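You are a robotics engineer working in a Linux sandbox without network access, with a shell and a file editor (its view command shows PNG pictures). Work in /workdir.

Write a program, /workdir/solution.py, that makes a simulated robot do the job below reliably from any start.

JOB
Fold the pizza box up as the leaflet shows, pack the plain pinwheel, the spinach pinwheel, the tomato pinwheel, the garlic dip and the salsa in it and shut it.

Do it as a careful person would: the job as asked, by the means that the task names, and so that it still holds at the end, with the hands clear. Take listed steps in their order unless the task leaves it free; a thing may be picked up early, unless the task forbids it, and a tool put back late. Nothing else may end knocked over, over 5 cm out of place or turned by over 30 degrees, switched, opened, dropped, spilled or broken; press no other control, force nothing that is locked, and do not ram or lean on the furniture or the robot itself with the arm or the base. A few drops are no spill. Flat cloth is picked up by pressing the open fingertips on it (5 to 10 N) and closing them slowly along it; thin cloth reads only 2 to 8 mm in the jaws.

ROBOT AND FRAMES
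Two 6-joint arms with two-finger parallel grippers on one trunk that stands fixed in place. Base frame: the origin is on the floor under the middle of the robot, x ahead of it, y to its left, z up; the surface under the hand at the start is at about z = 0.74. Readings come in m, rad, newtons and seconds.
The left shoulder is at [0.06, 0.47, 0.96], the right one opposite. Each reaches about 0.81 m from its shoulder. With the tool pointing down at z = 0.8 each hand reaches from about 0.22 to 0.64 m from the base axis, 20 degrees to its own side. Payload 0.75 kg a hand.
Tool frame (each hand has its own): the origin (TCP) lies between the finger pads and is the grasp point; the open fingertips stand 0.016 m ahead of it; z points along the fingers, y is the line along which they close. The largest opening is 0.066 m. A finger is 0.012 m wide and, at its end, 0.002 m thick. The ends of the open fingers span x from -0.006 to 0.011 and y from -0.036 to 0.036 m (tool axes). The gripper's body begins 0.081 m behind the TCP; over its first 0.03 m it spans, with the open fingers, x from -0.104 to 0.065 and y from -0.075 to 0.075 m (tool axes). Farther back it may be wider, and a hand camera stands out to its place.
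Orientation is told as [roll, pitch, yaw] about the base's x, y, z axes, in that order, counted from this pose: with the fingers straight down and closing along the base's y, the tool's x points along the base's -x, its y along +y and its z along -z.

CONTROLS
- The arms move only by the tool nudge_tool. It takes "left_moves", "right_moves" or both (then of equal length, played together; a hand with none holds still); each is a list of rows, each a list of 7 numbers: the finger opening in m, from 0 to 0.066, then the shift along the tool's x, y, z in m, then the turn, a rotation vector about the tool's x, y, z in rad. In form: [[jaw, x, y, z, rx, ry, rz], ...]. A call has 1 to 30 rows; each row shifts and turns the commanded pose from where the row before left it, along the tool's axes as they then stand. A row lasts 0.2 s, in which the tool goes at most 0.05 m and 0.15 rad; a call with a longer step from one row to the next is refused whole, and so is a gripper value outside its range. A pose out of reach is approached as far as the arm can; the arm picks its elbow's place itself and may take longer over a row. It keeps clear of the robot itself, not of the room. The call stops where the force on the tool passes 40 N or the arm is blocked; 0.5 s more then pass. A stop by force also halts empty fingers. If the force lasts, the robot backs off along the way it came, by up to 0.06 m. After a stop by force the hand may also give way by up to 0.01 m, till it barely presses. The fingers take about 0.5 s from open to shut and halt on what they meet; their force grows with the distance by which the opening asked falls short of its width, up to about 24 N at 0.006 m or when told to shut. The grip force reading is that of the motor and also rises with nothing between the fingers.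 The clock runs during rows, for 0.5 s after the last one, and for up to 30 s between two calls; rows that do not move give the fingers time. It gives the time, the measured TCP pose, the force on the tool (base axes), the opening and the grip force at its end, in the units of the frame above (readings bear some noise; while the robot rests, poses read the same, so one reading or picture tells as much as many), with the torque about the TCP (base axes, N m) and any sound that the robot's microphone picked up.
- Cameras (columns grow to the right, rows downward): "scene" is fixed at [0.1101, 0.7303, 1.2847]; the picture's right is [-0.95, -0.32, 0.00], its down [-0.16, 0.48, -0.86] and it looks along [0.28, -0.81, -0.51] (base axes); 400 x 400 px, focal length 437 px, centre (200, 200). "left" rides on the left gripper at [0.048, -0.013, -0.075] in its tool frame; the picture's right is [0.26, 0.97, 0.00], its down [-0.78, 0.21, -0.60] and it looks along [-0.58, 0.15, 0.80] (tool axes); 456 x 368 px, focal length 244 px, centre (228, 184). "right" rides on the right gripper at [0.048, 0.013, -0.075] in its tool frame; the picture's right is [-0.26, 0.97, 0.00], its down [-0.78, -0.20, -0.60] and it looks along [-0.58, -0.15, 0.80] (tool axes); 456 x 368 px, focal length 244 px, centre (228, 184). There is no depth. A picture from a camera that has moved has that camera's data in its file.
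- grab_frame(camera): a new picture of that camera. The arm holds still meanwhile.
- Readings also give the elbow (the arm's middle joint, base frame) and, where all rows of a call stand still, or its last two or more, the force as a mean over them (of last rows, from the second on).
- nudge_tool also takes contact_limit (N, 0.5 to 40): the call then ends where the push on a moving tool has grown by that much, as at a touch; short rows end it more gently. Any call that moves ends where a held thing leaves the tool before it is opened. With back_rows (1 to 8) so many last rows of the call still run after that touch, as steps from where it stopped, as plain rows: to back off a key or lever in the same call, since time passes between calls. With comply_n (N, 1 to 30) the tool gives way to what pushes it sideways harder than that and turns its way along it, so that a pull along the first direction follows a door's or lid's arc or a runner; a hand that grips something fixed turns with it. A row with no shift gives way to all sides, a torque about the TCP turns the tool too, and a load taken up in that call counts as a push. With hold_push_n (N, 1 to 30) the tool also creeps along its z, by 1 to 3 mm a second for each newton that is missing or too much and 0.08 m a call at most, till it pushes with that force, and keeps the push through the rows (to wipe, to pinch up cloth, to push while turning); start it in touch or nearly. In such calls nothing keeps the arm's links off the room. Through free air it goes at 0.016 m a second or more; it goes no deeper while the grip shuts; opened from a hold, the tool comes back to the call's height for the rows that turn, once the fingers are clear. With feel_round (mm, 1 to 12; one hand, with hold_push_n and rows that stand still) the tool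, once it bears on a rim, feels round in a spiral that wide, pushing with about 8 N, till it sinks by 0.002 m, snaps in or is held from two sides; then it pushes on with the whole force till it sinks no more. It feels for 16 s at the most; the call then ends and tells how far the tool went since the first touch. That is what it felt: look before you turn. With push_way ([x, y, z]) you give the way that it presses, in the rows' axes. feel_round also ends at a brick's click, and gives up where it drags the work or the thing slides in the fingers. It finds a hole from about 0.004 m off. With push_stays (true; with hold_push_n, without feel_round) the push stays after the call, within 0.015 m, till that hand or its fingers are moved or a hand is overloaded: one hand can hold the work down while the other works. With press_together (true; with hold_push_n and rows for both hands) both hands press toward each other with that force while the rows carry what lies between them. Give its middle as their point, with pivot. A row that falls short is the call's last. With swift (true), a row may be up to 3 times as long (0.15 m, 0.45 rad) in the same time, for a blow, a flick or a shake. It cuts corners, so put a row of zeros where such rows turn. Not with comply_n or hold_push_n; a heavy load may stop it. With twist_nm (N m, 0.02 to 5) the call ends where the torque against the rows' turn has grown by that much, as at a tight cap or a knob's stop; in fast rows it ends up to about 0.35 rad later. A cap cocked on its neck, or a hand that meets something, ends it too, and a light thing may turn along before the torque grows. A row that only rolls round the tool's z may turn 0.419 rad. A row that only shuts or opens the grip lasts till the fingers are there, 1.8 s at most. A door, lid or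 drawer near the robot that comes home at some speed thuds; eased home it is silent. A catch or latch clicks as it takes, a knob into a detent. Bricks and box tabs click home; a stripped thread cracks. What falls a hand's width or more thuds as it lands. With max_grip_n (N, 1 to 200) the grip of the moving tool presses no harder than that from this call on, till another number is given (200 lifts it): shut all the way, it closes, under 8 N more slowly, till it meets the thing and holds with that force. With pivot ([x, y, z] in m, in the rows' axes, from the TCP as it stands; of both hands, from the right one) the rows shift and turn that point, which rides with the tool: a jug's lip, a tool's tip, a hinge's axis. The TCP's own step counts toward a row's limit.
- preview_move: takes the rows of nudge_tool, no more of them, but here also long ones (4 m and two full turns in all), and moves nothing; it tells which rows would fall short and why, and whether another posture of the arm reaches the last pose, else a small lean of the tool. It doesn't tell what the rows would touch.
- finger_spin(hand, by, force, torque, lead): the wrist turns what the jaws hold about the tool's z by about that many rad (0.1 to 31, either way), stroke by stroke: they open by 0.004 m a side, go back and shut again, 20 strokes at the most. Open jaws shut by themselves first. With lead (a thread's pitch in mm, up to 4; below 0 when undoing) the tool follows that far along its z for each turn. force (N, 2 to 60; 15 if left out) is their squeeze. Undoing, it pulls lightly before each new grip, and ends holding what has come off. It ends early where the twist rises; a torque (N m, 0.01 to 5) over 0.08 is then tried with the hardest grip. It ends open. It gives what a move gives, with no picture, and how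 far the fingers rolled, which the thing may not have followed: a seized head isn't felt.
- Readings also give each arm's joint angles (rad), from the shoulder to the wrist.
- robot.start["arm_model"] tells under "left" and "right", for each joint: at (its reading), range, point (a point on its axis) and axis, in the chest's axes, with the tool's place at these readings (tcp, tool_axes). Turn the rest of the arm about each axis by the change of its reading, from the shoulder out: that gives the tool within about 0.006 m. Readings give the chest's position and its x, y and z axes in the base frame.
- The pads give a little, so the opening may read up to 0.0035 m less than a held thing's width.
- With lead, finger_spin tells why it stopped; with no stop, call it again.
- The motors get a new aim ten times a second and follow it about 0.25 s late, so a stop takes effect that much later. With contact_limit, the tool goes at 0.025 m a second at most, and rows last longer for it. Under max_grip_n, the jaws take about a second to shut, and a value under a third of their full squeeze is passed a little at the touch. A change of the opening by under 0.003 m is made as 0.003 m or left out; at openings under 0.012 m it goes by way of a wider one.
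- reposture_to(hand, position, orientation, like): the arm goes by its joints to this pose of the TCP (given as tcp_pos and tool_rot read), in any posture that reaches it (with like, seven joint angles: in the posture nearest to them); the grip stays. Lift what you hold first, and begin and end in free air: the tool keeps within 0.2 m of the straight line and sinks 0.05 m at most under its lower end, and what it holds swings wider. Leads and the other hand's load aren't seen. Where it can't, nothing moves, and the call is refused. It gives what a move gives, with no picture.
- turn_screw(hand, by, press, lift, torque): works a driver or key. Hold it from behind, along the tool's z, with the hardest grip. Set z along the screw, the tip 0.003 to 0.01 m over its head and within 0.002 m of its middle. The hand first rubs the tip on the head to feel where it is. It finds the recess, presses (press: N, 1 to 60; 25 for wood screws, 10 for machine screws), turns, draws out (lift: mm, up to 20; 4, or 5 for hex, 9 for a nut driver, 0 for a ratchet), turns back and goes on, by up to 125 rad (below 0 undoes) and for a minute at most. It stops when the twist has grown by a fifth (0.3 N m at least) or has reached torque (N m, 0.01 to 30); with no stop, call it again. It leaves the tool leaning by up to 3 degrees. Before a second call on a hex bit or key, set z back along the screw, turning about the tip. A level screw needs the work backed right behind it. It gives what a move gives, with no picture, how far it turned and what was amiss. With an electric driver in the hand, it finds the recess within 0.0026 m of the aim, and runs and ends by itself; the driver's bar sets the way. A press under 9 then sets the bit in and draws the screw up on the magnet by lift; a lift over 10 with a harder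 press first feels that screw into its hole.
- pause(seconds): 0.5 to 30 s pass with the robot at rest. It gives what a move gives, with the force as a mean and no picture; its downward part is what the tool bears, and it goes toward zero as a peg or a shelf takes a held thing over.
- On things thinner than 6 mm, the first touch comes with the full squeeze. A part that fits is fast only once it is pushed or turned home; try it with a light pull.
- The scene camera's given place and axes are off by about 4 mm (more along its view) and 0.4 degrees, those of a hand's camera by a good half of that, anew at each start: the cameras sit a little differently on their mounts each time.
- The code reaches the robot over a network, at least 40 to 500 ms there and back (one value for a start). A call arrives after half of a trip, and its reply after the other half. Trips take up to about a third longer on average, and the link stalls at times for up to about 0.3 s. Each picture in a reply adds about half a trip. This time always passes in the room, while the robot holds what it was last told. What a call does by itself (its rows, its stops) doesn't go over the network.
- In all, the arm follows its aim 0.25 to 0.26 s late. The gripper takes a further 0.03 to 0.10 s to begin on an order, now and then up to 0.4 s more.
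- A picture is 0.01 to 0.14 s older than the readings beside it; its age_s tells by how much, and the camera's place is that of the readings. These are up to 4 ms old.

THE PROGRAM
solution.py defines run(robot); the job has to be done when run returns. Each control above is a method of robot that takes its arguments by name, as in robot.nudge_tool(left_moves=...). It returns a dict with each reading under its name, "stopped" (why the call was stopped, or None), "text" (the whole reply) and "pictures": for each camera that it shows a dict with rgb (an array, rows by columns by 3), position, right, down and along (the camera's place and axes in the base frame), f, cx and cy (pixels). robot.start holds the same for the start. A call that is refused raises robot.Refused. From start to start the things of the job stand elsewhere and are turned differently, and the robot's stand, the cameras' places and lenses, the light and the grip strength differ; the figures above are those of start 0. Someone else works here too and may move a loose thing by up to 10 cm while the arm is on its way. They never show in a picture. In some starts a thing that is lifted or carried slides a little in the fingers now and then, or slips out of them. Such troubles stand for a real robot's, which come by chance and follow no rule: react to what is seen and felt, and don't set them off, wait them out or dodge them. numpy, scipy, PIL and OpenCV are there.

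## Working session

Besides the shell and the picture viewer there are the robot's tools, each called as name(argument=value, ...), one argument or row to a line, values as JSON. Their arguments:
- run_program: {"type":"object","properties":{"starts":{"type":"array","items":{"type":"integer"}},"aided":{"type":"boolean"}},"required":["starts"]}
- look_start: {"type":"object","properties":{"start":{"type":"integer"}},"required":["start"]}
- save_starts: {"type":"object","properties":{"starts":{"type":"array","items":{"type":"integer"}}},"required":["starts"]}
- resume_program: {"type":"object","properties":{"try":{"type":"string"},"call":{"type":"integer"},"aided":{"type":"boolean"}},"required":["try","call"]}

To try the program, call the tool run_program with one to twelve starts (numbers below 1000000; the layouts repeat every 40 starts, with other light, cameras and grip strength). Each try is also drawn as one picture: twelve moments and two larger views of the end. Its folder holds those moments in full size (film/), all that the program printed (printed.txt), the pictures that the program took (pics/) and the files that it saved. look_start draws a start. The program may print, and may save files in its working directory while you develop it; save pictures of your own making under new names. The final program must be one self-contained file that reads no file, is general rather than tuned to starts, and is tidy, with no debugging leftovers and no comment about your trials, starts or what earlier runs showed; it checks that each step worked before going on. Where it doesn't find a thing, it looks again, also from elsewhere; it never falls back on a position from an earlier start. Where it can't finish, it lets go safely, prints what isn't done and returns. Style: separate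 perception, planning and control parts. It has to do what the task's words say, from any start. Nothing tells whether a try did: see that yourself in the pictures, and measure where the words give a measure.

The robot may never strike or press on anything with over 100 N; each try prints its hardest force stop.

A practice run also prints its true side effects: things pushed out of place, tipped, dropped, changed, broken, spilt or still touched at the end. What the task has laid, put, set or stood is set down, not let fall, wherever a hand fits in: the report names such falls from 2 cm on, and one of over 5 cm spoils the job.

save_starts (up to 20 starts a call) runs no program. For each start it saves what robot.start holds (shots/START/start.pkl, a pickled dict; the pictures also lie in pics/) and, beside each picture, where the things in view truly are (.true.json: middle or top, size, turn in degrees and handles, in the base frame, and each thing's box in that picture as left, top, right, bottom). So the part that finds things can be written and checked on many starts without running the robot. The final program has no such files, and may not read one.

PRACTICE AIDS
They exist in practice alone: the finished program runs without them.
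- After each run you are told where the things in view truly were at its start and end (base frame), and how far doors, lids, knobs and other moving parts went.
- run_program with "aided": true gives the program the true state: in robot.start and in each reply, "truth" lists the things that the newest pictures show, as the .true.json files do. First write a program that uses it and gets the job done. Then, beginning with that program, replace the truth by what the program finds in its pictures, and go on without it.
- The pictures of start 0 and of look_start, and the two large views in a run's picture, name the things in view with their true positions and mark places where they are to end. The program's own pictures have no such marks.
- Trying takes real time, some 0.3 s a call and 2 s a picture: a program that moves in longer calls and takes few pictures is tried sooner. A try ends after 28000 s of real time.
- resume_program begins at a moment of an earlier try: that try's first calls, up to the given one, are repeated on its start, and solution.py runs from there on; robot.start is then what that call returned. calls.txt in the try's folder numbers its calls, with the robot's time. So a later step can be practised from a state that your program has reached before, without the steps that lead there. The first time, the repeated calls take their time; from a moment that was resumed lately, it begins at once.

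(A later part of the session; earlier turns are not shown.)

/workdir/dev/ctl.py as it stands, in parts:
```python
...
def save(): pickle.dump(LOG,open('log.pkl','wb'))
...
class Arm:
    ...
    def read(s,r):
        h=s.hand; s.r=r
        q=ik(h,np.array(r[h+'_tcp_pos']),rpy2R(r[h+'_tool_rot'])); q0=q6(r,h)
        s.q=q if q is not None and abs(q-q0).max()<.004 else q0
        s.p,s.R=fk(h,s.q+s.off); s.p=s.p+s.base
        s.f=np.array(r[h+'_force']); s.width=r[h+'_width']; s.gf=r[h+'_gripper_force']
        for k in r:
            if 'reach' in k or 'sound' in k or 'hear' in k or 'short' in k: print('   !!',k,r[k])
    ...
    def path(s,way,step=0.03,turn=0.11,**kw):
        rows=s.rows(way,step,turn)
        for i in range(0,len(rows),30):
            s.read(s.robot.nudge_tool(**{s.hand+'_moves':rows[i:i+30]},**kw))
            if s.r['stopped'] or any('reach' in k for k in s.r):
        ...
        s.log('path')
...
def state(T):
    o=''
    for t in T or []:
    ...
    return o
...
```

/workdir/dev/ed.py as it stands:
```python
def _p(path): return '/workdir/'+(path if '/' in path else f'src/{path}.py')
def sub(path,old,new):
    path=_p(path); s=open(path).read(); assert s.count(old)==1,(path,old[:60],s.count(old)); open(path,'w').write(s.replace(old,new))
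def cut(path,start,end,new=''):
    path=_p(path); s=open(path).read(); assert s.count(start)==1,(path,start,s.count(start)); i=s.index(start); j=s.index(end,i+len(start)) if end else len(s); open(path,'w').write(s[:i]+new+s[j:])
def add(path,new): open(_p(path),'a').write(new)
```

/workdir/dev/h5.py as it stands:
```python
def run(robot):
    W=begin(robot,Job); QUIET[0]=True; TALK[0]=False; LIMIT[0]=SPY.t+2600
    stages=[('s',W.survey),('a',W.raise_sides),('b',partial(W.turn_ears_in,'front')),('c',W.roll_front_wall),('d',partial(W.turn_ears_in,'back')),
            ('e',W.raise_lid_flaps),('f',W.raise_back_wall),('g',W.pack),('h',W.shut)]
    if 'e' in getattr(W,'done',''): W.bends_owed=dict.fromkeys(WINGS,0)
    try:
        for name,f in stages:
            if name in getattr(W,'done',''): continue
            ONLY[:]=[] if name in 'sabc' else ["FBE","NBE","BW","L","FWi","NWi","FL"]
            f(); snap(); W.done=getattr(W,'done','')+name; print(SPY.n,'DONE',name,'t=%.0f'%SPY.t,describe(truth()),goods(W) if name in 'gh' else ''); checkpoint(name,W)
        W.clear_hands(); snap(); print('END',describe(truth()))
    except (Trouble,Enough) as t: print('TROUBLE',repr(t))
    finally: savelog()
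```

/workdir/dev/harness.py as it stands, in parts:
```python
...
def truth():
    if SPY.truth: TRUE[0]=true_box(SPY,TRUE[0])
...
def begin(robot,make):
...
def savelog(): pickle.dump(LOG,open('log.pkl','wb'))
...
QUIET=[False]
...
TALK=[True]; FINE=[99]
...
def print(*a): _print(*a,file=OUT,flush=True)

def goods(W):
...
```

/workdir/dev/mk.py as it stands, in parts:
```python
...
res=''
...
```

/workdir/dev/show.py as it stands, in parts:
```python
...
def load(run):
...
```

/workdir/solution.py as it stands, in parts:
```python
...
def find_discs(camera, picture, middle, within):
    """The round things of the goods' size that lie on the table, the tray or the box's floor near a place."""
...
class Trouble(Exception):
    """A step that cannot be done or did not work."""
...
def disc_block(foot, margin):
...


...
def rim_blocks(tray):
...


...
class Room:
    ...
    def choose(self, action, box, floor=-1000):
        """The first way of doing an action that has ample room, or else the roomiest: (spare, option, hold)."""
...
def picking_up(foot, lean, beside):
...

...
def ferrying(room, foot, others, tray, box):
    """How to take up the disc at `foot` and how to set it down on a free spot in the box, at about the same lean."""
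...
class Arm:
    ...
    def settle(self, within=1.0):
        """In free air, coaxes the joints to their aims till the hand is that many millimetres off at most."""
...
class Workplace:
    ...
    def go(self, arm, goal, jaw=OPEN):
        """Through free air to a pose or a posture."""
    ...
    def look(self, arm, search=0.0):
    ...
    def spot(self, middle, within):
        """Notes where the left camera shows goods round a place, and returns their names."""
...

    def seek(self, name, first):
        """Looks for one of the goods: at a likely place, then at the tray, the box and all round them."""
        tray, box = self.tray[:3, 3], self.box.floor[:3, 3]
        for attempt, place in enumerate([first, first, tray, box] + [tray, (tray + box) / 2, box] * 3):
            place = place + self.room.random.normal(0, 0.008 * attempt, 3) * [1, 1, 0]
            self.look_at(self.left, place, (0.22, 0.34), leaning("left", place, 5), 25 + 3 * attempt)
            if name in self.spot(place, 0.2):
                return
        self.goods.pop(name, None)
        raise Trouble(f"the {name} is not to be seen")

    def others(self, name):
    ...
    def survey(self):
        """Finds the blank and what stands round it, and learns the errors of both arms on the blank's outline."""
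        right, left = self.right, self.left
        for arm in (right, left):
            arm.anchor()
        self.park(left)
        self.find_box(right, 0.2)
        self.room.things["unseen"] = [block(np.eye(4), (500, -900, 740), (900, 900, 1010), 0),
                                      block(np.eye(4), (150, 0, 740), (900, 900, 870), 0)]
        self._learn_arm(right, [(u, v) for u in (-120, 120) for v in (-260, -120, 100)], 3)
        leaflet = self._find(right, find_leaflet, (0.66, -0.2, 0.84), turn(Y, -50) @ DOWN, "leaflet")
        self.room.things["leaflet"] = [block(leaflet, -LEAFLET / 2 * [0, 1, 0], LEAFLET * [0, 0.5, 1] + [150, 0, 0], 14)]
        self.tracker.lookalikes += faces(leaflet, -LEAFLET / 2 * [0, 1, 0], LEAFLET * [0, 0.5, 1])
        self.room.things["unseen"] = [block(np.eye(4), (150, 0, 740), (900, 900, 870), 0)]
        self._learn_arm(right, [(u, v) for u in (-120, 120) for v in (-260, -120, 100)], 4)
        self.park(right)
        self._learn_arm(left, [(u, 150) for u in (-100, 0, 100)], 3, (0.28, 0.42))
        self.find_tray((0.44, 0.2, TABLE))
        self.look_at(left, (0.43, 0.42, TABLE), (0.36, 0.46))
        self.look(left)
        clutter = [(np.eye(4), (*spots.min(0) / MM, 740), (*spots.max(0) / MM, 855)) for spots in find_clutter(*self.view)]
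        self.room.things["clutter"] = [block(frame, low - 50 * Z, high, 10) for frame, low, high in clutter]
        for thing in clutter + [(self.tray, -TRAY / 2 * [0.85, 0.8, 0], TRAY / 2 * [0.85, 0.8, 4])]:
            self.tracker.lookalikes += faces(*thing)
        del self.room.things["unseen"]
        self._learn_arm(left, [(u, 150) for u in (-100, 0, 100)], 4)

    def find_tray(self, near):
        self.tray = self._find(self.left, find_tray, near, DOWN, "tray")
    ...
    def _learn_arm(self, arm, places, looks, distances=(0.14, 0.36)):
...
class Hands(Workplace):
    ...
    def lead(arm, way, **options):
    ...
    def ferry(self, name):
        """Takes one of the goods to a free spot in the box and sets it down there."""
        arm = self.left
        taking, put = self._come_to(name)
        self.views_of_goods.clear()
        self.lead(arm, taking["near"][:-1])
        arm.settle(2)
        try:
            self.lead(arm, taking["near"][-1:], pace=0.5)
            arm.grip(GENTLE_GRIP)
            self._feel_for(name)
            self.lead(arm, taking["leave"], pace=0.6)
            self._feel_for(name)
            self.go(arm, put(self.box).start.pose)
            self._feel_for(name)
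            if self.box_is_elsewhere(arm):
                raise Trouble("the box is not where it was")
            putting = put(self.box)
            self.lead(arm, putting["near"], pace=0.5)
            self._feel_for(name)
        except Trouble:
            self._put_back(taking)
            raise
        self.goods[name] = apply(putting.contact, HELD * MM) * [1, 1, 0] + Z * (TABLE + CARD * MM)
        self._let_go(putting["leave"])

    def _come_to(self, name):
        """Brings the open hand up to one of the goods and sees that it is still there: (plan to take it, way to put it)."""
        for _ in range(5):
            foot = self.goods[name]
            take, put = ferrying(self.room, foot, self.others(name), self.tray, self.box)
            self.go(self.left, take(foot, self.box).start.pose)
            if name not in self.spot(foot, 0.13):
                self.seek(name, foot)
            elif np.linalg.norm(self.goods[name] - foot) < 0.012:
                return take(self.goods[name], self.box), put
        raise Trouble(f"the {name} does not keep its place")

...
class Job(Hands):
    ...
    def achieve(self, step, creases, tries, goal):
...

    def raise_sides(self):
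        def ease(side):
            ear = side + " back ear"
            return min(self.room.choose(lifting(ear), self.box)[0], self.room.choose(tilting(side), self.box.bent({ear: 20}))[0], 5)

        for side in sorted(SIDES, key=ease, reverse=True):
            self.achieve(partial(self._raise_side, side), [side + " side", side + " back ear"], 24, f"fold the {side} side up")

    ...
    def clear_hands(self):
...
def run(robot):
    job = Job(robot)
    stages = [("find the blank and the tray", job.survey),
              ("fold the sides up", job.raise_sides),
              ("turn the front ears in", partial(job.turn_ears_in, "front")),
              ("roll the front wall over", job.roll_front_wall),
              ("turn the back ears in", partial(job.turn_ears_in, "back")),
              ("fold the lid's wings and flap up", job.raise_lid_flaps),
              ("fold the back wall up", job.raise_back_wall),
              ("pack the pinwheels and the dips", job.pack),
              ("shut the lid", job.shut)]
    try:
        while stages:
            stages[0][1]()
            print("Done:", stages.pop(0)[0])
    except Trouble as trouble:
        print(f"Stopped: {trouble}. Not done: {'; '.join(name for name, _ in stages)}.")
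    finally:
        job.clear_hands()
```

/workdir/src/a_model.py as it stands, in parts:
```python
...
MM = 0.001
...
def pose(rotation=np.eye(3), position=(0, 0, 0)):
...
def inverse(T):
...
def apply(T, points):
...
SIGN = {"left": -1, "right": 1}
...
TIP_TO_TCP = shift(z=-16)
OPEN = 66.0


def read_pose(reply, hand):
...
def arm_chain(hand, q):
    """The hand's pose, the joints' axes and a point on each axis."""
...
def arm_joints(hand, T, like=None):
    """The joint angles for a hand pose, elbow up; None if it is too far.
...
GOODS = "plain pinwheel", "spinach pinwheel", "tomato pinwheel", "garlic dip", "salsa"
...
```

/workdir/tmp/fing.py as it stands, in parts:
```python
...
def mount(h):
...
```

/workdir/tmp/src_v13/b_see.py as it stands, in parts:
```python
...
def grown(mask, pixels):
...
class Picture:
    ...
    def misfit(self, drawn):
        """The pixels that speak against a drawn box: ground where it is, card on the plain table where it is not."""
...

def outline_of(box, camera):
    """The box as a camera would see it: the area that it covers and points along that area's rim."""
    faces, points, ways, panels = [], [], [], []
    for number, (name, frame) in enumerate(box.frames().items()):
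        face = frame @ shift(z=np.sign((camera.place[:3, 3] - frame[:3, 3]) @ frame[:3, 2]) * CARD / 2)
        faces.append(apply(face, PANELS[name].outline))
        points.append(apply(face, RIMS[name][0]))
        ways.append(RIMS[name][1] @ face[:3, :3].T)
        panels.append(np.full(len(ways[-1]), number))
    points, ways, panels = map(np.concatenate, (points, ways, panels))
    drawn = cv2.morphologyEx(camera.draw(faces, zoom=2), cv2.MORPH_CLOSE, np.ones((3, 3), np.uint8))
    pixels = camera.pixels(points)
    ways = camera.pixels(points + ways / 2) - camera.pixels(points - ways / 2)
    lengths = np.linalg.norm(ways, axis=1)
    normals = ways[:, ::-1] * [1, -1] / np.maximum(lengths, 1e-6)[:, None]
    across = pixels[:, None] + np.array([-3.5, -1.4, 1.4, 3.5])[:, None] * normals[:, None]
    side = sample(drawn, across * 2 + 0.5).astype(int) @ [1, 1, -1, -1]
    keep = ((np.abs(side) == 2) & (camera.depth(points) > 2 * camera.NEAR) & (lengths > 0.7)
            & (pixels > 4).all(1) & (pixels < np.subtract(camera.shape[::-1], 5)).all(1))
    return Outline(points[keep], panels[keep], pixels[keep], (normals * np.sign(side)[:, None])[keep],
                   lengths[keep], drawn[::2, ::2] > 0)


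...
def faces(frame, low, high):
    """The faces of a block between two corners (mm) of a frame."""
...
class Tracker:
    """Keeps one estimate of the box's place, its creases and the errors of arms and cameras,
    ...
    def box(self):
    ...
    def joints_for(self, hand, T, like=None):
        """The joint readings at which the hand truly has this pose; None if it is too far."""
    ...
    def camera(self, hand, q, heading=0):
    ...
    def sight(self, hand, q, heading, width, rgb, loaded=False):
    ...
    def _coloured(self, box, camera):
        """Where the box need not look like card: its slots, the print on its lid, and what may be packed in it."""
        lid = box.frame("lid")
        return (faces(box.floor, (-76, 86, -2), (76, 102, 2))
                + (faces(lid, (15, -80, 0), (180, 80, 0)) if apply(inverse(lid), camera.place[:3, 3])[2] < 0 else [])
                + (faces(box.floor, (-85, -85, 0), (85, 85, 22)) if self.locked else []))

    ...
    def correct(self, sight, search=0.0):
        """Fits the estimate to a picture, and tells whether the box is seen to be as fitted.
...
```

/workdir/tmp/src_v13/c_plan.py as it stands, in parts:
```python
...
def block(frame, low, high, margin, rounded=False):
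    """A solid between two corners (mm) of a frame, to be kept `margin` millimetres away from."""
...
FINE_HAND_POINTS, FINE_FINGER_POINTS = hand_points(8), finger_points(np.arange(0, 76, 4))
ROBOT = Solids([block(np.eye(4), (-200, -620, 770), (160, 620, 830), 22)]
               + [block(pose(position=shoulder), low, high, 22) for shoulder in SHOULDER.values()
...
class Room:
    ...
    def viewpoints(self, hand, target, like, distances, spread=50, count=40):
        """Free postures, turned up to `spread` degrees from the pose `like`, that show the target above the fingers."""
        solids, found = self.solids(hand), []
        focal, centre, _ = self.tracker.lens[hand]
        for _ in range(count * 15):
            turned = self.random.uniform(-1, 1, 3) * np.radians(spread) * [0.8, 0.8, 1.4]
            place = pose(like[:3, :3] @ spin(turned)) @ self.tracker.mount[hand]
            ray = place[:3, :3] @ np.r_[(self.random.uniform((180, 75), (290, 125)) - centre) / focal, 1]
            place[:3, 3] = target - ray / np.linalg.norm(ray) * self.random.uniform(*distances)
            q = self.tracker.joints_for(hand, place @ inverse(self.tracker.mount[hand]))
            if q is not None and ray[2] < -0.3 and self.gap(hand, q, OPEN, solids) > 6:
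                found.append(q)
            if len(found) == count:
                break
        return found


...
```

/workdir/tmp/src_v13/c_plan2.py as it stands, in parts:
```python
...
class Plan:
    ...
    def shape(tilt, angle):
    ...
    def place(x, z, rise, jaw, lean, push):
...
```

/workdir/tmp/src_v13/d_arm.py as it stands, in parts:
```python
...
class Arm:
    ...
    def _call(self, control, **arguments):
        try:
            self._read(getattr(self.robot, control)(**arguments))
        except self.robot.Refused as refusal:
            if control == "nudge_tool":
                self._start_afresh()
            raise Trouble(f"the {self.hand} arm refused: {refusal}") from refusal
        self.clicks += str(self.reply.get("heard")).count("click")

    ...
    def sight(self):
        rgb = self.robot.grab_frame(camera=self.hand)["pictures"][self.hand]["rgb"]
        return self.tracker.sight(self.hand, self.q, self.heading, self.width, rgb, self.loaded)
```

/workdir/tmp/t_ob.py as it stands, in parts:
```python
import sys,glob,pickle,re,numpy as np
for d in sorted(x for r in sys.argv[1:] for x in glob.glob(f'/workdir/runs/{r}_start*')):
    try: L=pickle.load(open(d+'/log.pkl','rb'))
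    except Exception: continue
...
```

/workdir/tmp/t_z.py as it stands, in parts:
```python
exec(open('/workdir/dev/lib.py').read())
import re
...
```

View /workdir/runs/078_start32/film.png

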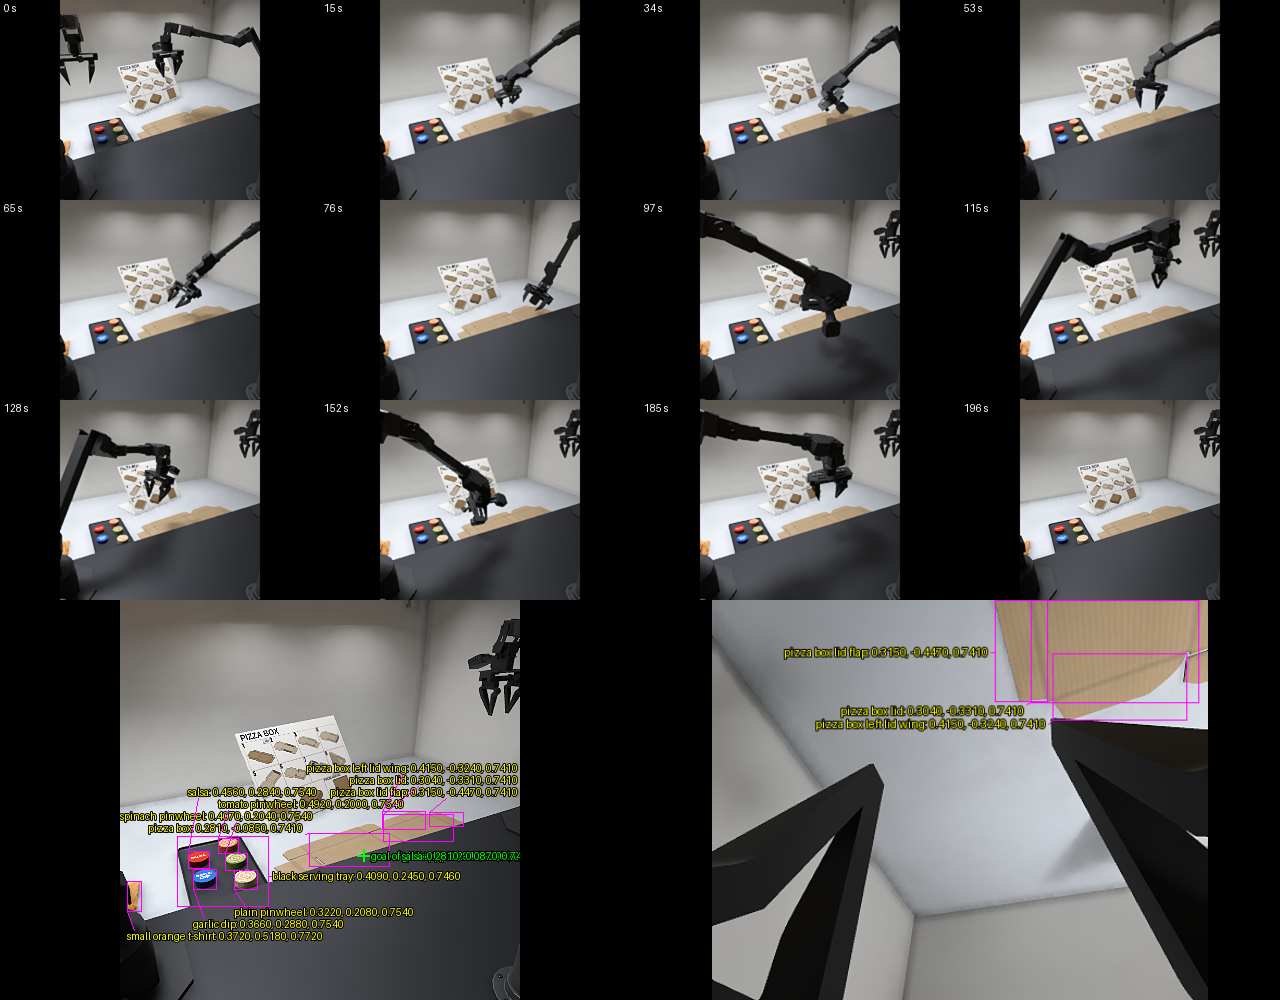

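```bash
cd /workdir && ls runs/078_start32/pics | grep -c left.png; python3 - <<'E'
from PIL import Image, ImageDraw
import glob
fs=sorted(glob.glob('/workdir/runs/078_start32/pics/*_left.png'))[1:]
print([f[-12:-9] for f in fs])
fs=fs[-16:]
W,H=304,245; M=Image.new('RGB',(W*4,H*4))
for k,f in enumerate(fs):
    im=Image.open(f).convert('RGB').resize((W,H)); ImageDraw.Draw(im).text((3,3),f[-12:-9],fill=(255,0,0)); M.paste(im,(k%4*W,k//4*H))
M.save('/workdir/tmp/m.png')
E
```

```text
22
['047', '050', '051', '054', '056', '059', '063', '066', '068', '070', '073', '075', '078', '080', '081', '084', '086', '088', '091', '093', '096']
```

View /workdir/tmp/m.png

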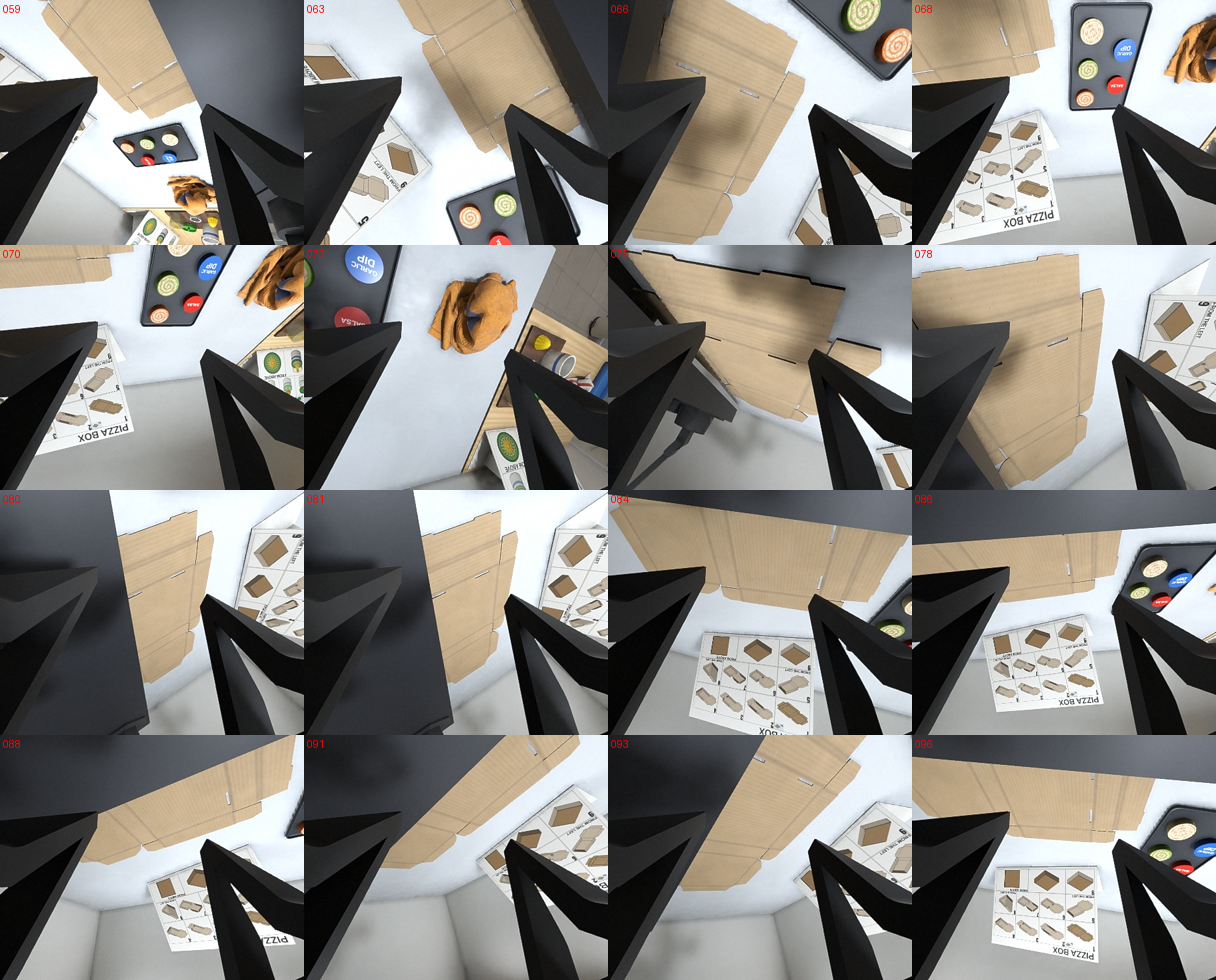

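```bash
cd /workdir && cat runs/078_start32/pics/080_left.json | tr -d ' \n' | cut -c1-420; echo; cat > dev/replay.py <<'E'
# replay.py RUN_start [upto]: feeds the survey pictures of an unaided run to the tracker in src/
import sys,glob,json,numpy as np
from PIL import Image
exec(''.join(open(f).read() for f in sorted(glob.glob('/workdir/src/*.py'))))
def shot(f):
    j=json.load(open(f[:-4]+'.json')); j['rgb']=np.array(Image.open(f).convert('RGB')); return j
def place_of(j):
    T=pose(np.array([j['right'],j['down'],j['along']]).T,j['position']); T[:3,:3]=Rotation.from_matrix(T[:3,:3]).as_matrix(); return T
def tracker_for(d):
    import pickle
    st0=pickle.load(open(sorted(glob.glob('/workdir/shots/*/start.pkl'))[0],'rb')); tr=Tracker(st0)
    for h in SIGN:
        j=shot(f'{d}/pics/000_{h}.png'); tr.lens[h]=j['f'],np.array([j['cx'],j['cy']])-.5,j['rgb'].shape[:2]
    return tr
if __name__=='__main__':
    r,s=sys.argv[1].split('_'); d=f'/workdir/runs/{int(r):03d}_start{s}'; tr=tracker_for(d); keep={}
    for k,f in enumerate(sorted(glob.glob(d+'/pics/*[tf]t.png')+glob.glob(d+'/pics/*right.png'))[2:int(sys.argv[2]) if len(sys.argv)>2 else 60]):
        h=f.split('_')[-1][:-4]; j=shot(f); q=arm_joints(h,place_of(j)@inverse(tr.mount[h]))
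        si=tr.sight(h,q,np.zeros(6),66,j['rgb']); v=tr.correct(si,0.2 if k==0 else 0)
        print(f.split('/')[-1][:5],v[:4],'m%.0f s%.1f z%.0f'%(tr.last.matched,tr.last.stray,tr.last.surprise),np.round(tr.state[:2]*1e3),end=' | ' if k%2==0 else '\n')
        cam=tr.camera(h,q); o=outline_of(tr.box,cam); im=j['rgb'].copy(); im[si.picture.misfit(o.drawn)&grown(o.drawn,14)]=(255,0,255)
        im[si.picture.open^grown(si.picture.open,-1)]=(0,255,0); keep[f.split('/')[-1][:3]]=im
    import pickle; pickle.dump(keep,open('/workdir/tmp/keep.pkl','wb'))
E
ls shots | head -3; python3 dev/replay.py 78_32
```

```text
{"position":[0.1088,0.1951,0.9655],"right":[0.8754,0.0387,0.4818],"down":[-0.3486,-0.6399,0.6849],"along":[0.3348,-0.7675,-0.5466],"f":244.3,"cx":228.0,"cy":184.0,"age_s":0.022}

0
1
10
006_r fits m356 s0.0 z2 [281. -75.] | 009_r fits m737 s0.0 z7 [272. -83.]
011_r diff m329 s5.3 z1 [272. -83.] | 013_r diff m328 s6.6 z1 [272. -83.]
016_r fits m312 s0.6 z1 [272. -84.] | 020_r fits m885 s0.0 z6 [273. -81.]
024_r uncl m0 s0.0 z0 [273. -81.] | 026_r uncl m0 s0.0 z0 [273. -81.]
029_r diff m263 s8.7 z1 [273. -81.] | 030_r diff m257 s6.6 z0 [273. -81.]
033_r fits m395 s0.0 z1 [273. -81.] | 036_r fits m566 s0.0 z3 [272. -81.]
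038_r fits m531 s0.0 z4 [272. -82.] | 042_r fits m312 s0.0 z5 [273. -83.]
047_l fits m558 s0.0 z7 [270. -85.] | 050_l diff m388 s8.9 z2 [270. -85.]
051_l diff m388 s10.3 z2 [270. -85.] | 054_l diff m225 s15.5 z2 [270. -85.]
056_l diff m327 s15.4 z2 [270. -85.] | 059_l diff m290 s16.0 z2 [270. -85.]
063_l fits m355 s0.0 z4 [272. -82.] | 066_l fits m595 s0.0 z0 [272. -82.]
068_l fits m158 s0.0 z0 [272. -82.] | 070_l fits m249 s0.0 z0 [272. -82.]
073_l uncl m0 s0.0 z0 [272. -82.] | 075_l fits m786 s0.0 z1 [272. -83.]
078_l fits m787 s0.0 z1 [272. -83.] | 080_l diff m430 s1.9 z0 [272. -83.]
081_l diff m430 s2.0 z0 [272. -83.] | 084_l diff m426 s16.4 z0 [272. -83.]
086_l diff m247 s33.0 z0 [272. -83.] | 088_l diff m426 s17.7 z0 [272. -83.]
091_l diff m387 s13.6 z0 [272. -83.] | 093_l diff m422 s2.3 z0 [272. -83.]
096_l diff m271 s23.3 z0 [272. -83.] | 
```

```bash
cd /workdir && python3 - <<'E'
import sys; sys.path.insert(0,'/workdir/dev')
from ed import *
sub('a_model','''OPEN = 66.0
''','''OPEN = 66.0
PLATFORM = np.array([(-200, -620, 770), (160, 620, 830)])     # two corners of what both arms stand on
''')
sub('c_plan','block(np.eye(4), (-200, -620, 770), (160, 620, 830), 22)]','block(np.eye(4), *PLATFORM, 22)]')
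sub('b_see','''def outline_of(box, camera):''','''def behind_platform(eye, points):
    """Which of some points the robot's platform hides from an eye, or nearly so."""
    shares = np.clip((PLATFORM[:, 2:] * MM - points[:, 2]) / np.maximum(eye[2] - points[:, 2], MM), 0, 1)
    return (points[:, 0] + shares * (eye[0] - points[:, 0])).min(0) < (PLATFORM[1, 0] + 10) * MM


def outline_of(box, camera):''')
sub('b_see','''(lengths > 0.7)
''','''(lengths > 0.7)
            & ~behind_platform(camera.place[:3, 3], points)
''')
sub('b_see','''"""Where the box need not look like card: its slots, the print on its lid, and what may be packed in it."""''',
'''"""Where the box need not look like card: behind the platform, in its slots, in the print on its lid,
        and where things may be packed in it."""''')
sub('b_see','''        return (faces(box.floor, (-76, 86, -2), (76, 102, 2))
''','''        return (faces(np.eye(4), *PLATFORM + 10 * X) + faces(box.floor, (-76, 86, -2), (76, 102, 2))
''')
sub('c_plan','''            q = self.tracker.joints_for(hand, place @ inverse(self.tracker.mount[hand]))
''','''            if behind_platform(place[:3, 3], target[None])[0]:
                continue
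            q = self.tracker.joints_for(hand, place @ inverse(self.tracker.mount[hand]))
''')
E
python3 dev/replay.py 78_32
```

```text
006_r fits m356 s0.0 z2 [281. -75.] | 009_r fits m737 s0.0 z7 [272. -83.]
011_r fits m329 s0.0 z1 [272. -83.] | 013_r fits m329 s0.0 z0 [272. -83.]
016_r fits m315 s0.0 z2 [272. -83.] | 020_r fits m889 s0.0 z6 [272. -80.]
024_r uncl m0 s0.0 z0 [272. -80.] | 026_r uncl m0 s0.0 z0 [272. -80.]
029_r fits m202 s0.0 z1 [271. -81.] | 030_r fits m202 s0.0 z1 [271. -81.]
033_r fits m372 s0.0 z0 [271. -81.] | 036_r fits m566 s0.0 z1 [271. -81.]
038_r fits m531 s0.0 z3 [271. -82.] | 042_r fits m329 s0.0 z5 [272. -82.]
047_l fits m556 s0.0 z7 [270. -85.] | 050_l fits m397 s0.0 z3 [272. -83.]
051_l fits m423 s0.0 z0 [272. -83.] | 054_l fits m229 s0.0 z0 [272. -83.]
056_l fits m346 s0.0 z1 [272. -83.] | 059_l fits m305 s0.0 z0 [272. -83.]
063_l fits m373 s0.0 z2 [272. -82.] | 066_l fits m584 s0.0 z1 [272. -82.]
068_l fits m158 s0.0 z0 [272. -82.] | 070_l fits m243 s0.0 z0 [272. -82.]
073_l uncl m0 s0.0 z0 [272. -82.] | 075_l fits m799 s0.0 z1 [272. -82.]
078_l fits m782 s0.0 z0 [272. -82.] | 080_l fits m417 s0.0 z1 [272. -82.]
081_l fits m422 s0.0 z0 [272. -82.] | 084_l fits m425 s0.0 z1 [272. -82.]
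086_l fits m249 s0.3 z0 [272. -82.] | 088_l fits m428 s0.0 z0 [272. -82.]
091_l fits m386 s0.8 z0 [272. -82.] | 093_l fits m421 s0.0 z0 [272. -82.]
096_l fits m271 s0.0 z0 [272. -82.] | 
```

```bash
cd /workdir; ls runs/078_start29/pics/*_left.png | tail -42 | sed 's/.*\///;s/_left.png//' | tr '\n' ' '; echo; awk '$1>=515 && $1<=590' runs/078_start29/calls.txt | sed 's/nudge_tool/n/;s/grab_frame/G/;s/ s / /' | cut -c1-60 | tr '\n' ';'
```

```text
051 054 056 059 061 276 309 381 402 421 485 504 526 541 564 584 607 609 610 612 620 626 628 635 637 638 640 642 644 646 655 660 662 670 675 677 685 690 692 698 703 705 
515 1564.2 n;516 1571.2 n;517 1582.2 pause;518 1586.5 n;519 1588.5 n;520 1591.4 n;521 1596.9 n;522 1597.4 G;523 1604.0 n;524 1607.2 n;525 1607.8 G;526 1611.5 n;527 1617.6 n;528 1618.1 G;529 1623.9 n;530 1634.9 pause;531 1638.4 n;532 1640.3 n;533 1643.2 n;534 1646.3 n;535 1646.8 G;536 1654.8 n;537 1657.4 n;538 1664.8 n;539 1666.7 n;540 1667.2 G;541 1670.7 n;542 1672.8 pause;543 1675.8 n;544 1683.2 n;545 1685.6 n;546 1690.5 n;547 1691.0 G;548 1694.5 n;549 1695.0 G;550 1696.4 G;551 1704.4 n;552 1704.9 G;553 1707.4 n;554 1708.6 n;555 1709.9 n;556 1711.5 n;557 1713.7 n;558 1715.9 n;559 1722.3 n;560 1722.9 G;561 1726.3 n;562 1728.7 n;563 1730.6 n;564 1733.2 n;565 1733.7 G;566 1740.6 n;567 1741.1 G;568 1743.4 n;569 1745.1 n;570 1750.3 n;571 1752.5 n;572 1754.1 n;573 1759.4 n;574 1759.9 G;575 1762.5 n;576 1763.0 G;577 1764.6 G;578 1769.2 n;579 1769.6 G;580 1773.7 n;581 1774.2 G;582 1777.9 n;583 1778.3 G;584 1784.5 n;585 1784.9 G;586 1787.3 n;587 1788.5 n;588 1789.9 n;589 1791.0 n;590 1792.6 n;
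```

```bash
cd /workdir && python3 - <<'E'
from PIL import Image, ImageDraw
W,H=304,245; M=Image.new('RGB',(W*4,H*2))
for k,n in enumerate([628,635,637,640,642,644,646,655]):
    im=Image.open(f'/workdir/runs/078_start29/pics/{n}_left.png').convert('RGB').resize((W,H)); ImageDraw.Draw(im).text((3,3),str(n),fill=(255,0,0)); M.paste(im,(k%4*W,k//4*H))
M.save('/workdir/tmp/m.png')
E
```

```text
(no output)
```

View /workdir/tmp/m.png

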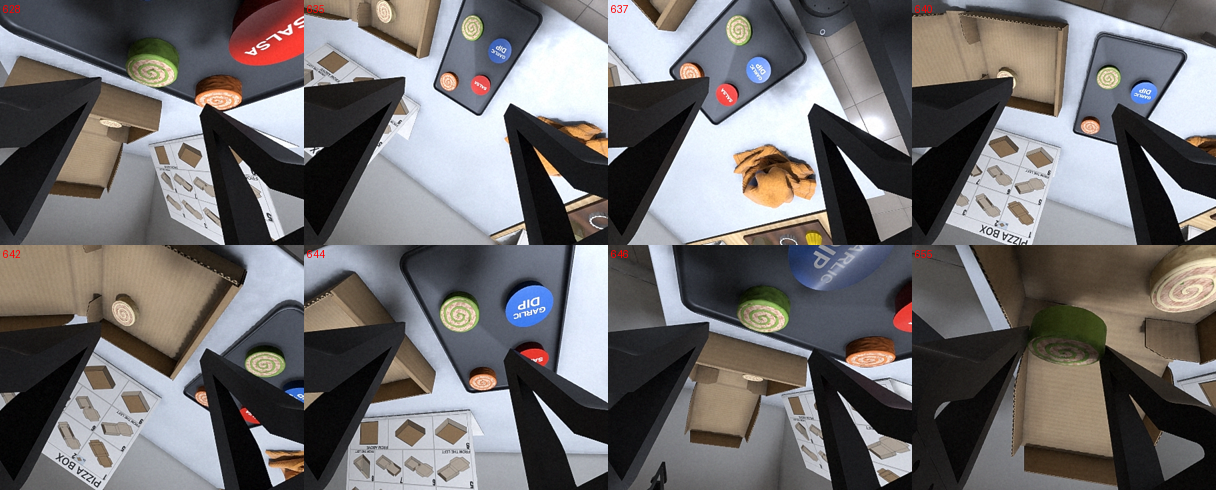

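```bash
cd /workdir; cat > tmp/t_mv.py <<'E'
import sys,glob,pickle,numpy as np
exec(''.join(open(f).read() for f in sorted(glob.glob('/workdir/src/*.py'))))
for d in sorted(x for r in sys.argv[1:] for x in glob.glob(f'/workdir/runs/{r}_start*')):
    try: L=pickle.load(open(d+'/log.pkl','rb'))
    except Exception: continue
    last={}; ws=[]
    for l in L:
        if l['kind']=='move' and l['hand']=='left': ws.append((l['n'],l['w'],arm_chain('left',l['q'])[0][:3,3],l['err']))
        if l['kind']!='shot' or 'truth' not in l: continue
        for n in GOODS:
            t=l['truth'].get(n)
            if not t: continue
            c=np.array(t['centre'])
            if n in last:
                n0,c0=last[n]; mv=np.linalg.norm((c-c0)[:2]); inbox=np.abs(apply(inverse(l['floor']),c)[:2]).max()<.1
                was=np.abs(apply(inverse(l['floor']),c0)[:2]).max()<.1
                if mv>.006 and not inbox and not was and c[2]<.77:
                    W=[w for w in ws if n0-1<=w[0]<=l['n']]
                    print(d.split('/')[-1].replace('_start','_'),n[:3],n0,l['n'],'moved',np.round((c-c0)[:2]*1e3),' '.join('%.0f/w%.0f'%(np.linalg.norm(w[2]-c0)*1e3,w[1]) for w in W[:9]))
            last[n]=l['n'],c
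E
python3 tmp/t_mv.py 068 069 075 076 077 | cut -c1-170
```

```text
Traceback (most recent call last):
  File "/workdir/tmp/t_mv.py", line 8, in <module>
    if l['kind']=='move' and l['hand']=='left': ws.append((l['n'],l['w'],arm_chain('left',l['q'])[0][:3,3],l['err']))
                                                                  ~^^^^^
KeyError: 'w'
```

```bash
cd /workdir && sed -i "s/l\['w'\],arm/l.get('w',0),arm/; s/,l\['err'\]))/))/" tmp/t_mv.py && python3 tmp/t_mv.py 068 069 075 076 077 | cut -c1-150
```

```text
068_11 spi 51 60 moved [-2.  6.] 
068_11 pla 62 69 moved [-2.  9.] 
068_11 spi 62 69 moved [-2.  7.] 
068_11 tom 62 69 moved [-2.  8.] 
068_11 gar 62 69 moved [-1.  8.] 
068_11 sal 62 69 moved [-2.  8.] 
068_43 spi 97 104 moved [-1.  7.] 
068_43 tom 97 104 moved [0. 8.] 
068_43 sal 97 104 moved [-3.  7.] 
069_81 gar 596 598 moved [43. 82.] 272/w0 65/w0
069_93 sal 607 616 moved [-92. -22.] 73/w0 30/w0 27/w0 27/w0 9/w0 12/w0 12/w0 56/w0 274/w0
069_95 pla 537 544 moved [-15. -21.] 72/w0 25/w0 17/w0 21/w0 22/w0 52/w0 287/w0
069_96 gar 552 554 moved [ 9. 61.] 234/w0 63/w0
075_123 tom 74 82 moved [-2.  6.] 
075_127 gar 573 575 moved [-31. -50.] 238/w66 91/w66
075_134 tom 677 691 moved [  88. -126.] 66/w66 22/w66 21/w66 19/w66 20/w66 10/w66 12/w48 66/w48 332/w0
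075_135 tom 688 690 moved [86. -2.] 248/w66 71/w66
076_20 pla 577 584 moved [31. 19.] 66/w66 23/w66 25/w66 28/w31 31/w58 52/w58 273/w66
076_21 sal 617 624 moved [ 36. -83.] 66/w66 20/w66 8/w66 10/w0 9/w58 48/w58 301/w66
077_201 sal 551 553 moved [-39.  17.] 257/w66 76/w66
077_201 sal 569 576 moved [  4. -10.] 79/w66 59/w66 59/w66 59/w48 95/w48 312/w48
077_203 spi 86 96 moved [-1.  6.] 
077_203 tom 86 96 moved [-1.  7.] 
077_203 sal 86 96 moved [-3.  6.] 
077_218 gar 564 571 moved [ -4. -79.] 73/w66 28/w66 6/w66 9/w0 7/w58 56/w58 217/w66
```

```bash
cd /workdir && python3 - <<'E'
import sys; sys.path.insert(0,'/workdir/dev')
from ed import *
sub('f_job','''        self.lead(arm, taking["near"][:-1])
        arm.settle(2)
        try:
            self.lead(arm, taking["near"][-1:], pace=0.5)
''','''        try:
            self.lead(arm, taking["near"][-1:], pace=0.5)
            if (arm.pose - arm.aim)[2, 3] > 7 * MM:
                raise Trouble(f"the fingers do not get down round the {name}")
''')
cut('f_job','''        """Brings the open hand up to one of the goods''','''        raise Trouble(f"the {name} does not keep its place")''',
'''        """Brings the open fingers just over one of the goods and sees on the way, and from there,
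        that it has kept its place: (plan to take it, way to put it)."""
        arm = self.left
        for _ in range(6):
            foot = self.goods[name]
            take, put = ferrying(self.room, foot, self.others(name), self.tray, self.box)
            self.go(arm, take(foot, self.box).start.pose)
            if name not in self.spot(foot, 0.13):
                self.seek(name, foot)
            elif np.linalg.norm(self.goods[name] - foot) < 0.012:
                taking = take(self.goods[name], self.box)
                self.lead(arm, taking["near"][:-1])
                arm.settle(2)
                if self.lies_at(self.goods[name]):
                    return taking, put
                self.lead(arm, taking["near"][:1])
                self.seek(name, foot)
''')
sub('e_work','''    def seek(self, name, first):''','''    def lies_at(self, foot):
        """Whether the left camera shows a disc at a place close by."""
        self.look(self.left)
        return any(disc.roundness > 0.5 and np.linalg.norm((disc.top - foot)[:2]) < 0.008
                   for disc in find_discs(*self.view, foot, 0.02))

    def seek(self, name, first):''')
sub('e_work','''        self._learn_arm(left, [(u, 150) for u in (-100, 0, 100)], 4)
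''','''        self._learn_arm(left, [(u, 150) for u in (-100, 0, 100)], 4)
        return True
''')
sub('f_job','''    def raise_sides(self):''','''    def get_bearings(self):
        self.achieve(self.survey, (), 3, "find the blank and the tray")

    def raise_sides(self):''')
sub('f_job','job.survey),','job.get_bearings),')
E
sed -i "s/('s',W.survey)/('s',W.get_bearings)/" dev/h5.py
cat > dev/h20.py <<'E'
def run(robot):
    W=begin(robot,Job); QUIET[0]=True; TALK[0]=False; LIMIT[0]=SPY.t+600
    try:
        W.get_bearings(); A=W.left; W.seek(GOODS[0],W.tray[:3,3])
        for k,name in enumerate(GOODS*2):
            W.seek(name,W.goods.get(name,W.tray[:3,3])); foot=W.goods[name]
            sp,take,_=W.room.choose(picking_up(foot,(30,22,37)[k%3],[disc_block(p,0) for p in W.others(name)]+rim_blocks(W.tray)),W.box)
            if sp<0: print(name,'no room'); continue
            take=partial(pick_up,*take.args[:-1]); W.go(A,take(foot,W.box).start.pose); c0=np.array(SPY.truth[name]['centre'])
            if name not in W.spot(foot,.13) or np.linalg.norm(W.goods[name]-foot)>.012: print(name,'moved early'); continue
            c1=np.array(SPY.truth[name]['centre']); foot=W.goods[name]; t=take(foot,W.box); W.lead(A,t['near'][:-1]); A.settle(2); ok=W.lies_at(foot); c2=np.array(SPY.truth[name]['centre'])
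            print(SPY.n,'CLOSE',name[:3],ok,[('%.2f'%d.roundness,np.round((d.top-foot)[:2]*1e3).tolist()) for d in find_discs(*W.view,foot,.02)],'mv %.0f %.0f'%(np.linalg.norm(c1-c0)*1e3,np.linalg.norm(c2-c1)*1e3))
            W.lead(A,t['near'][:1])
        W.clear_hands(); print('END')
    except (Trouble,Enough) as t: print('TROUBLE',repr(t))
    finally: savelog()
E
python3 dev/mk.py h20
```

```text
(no output)
```

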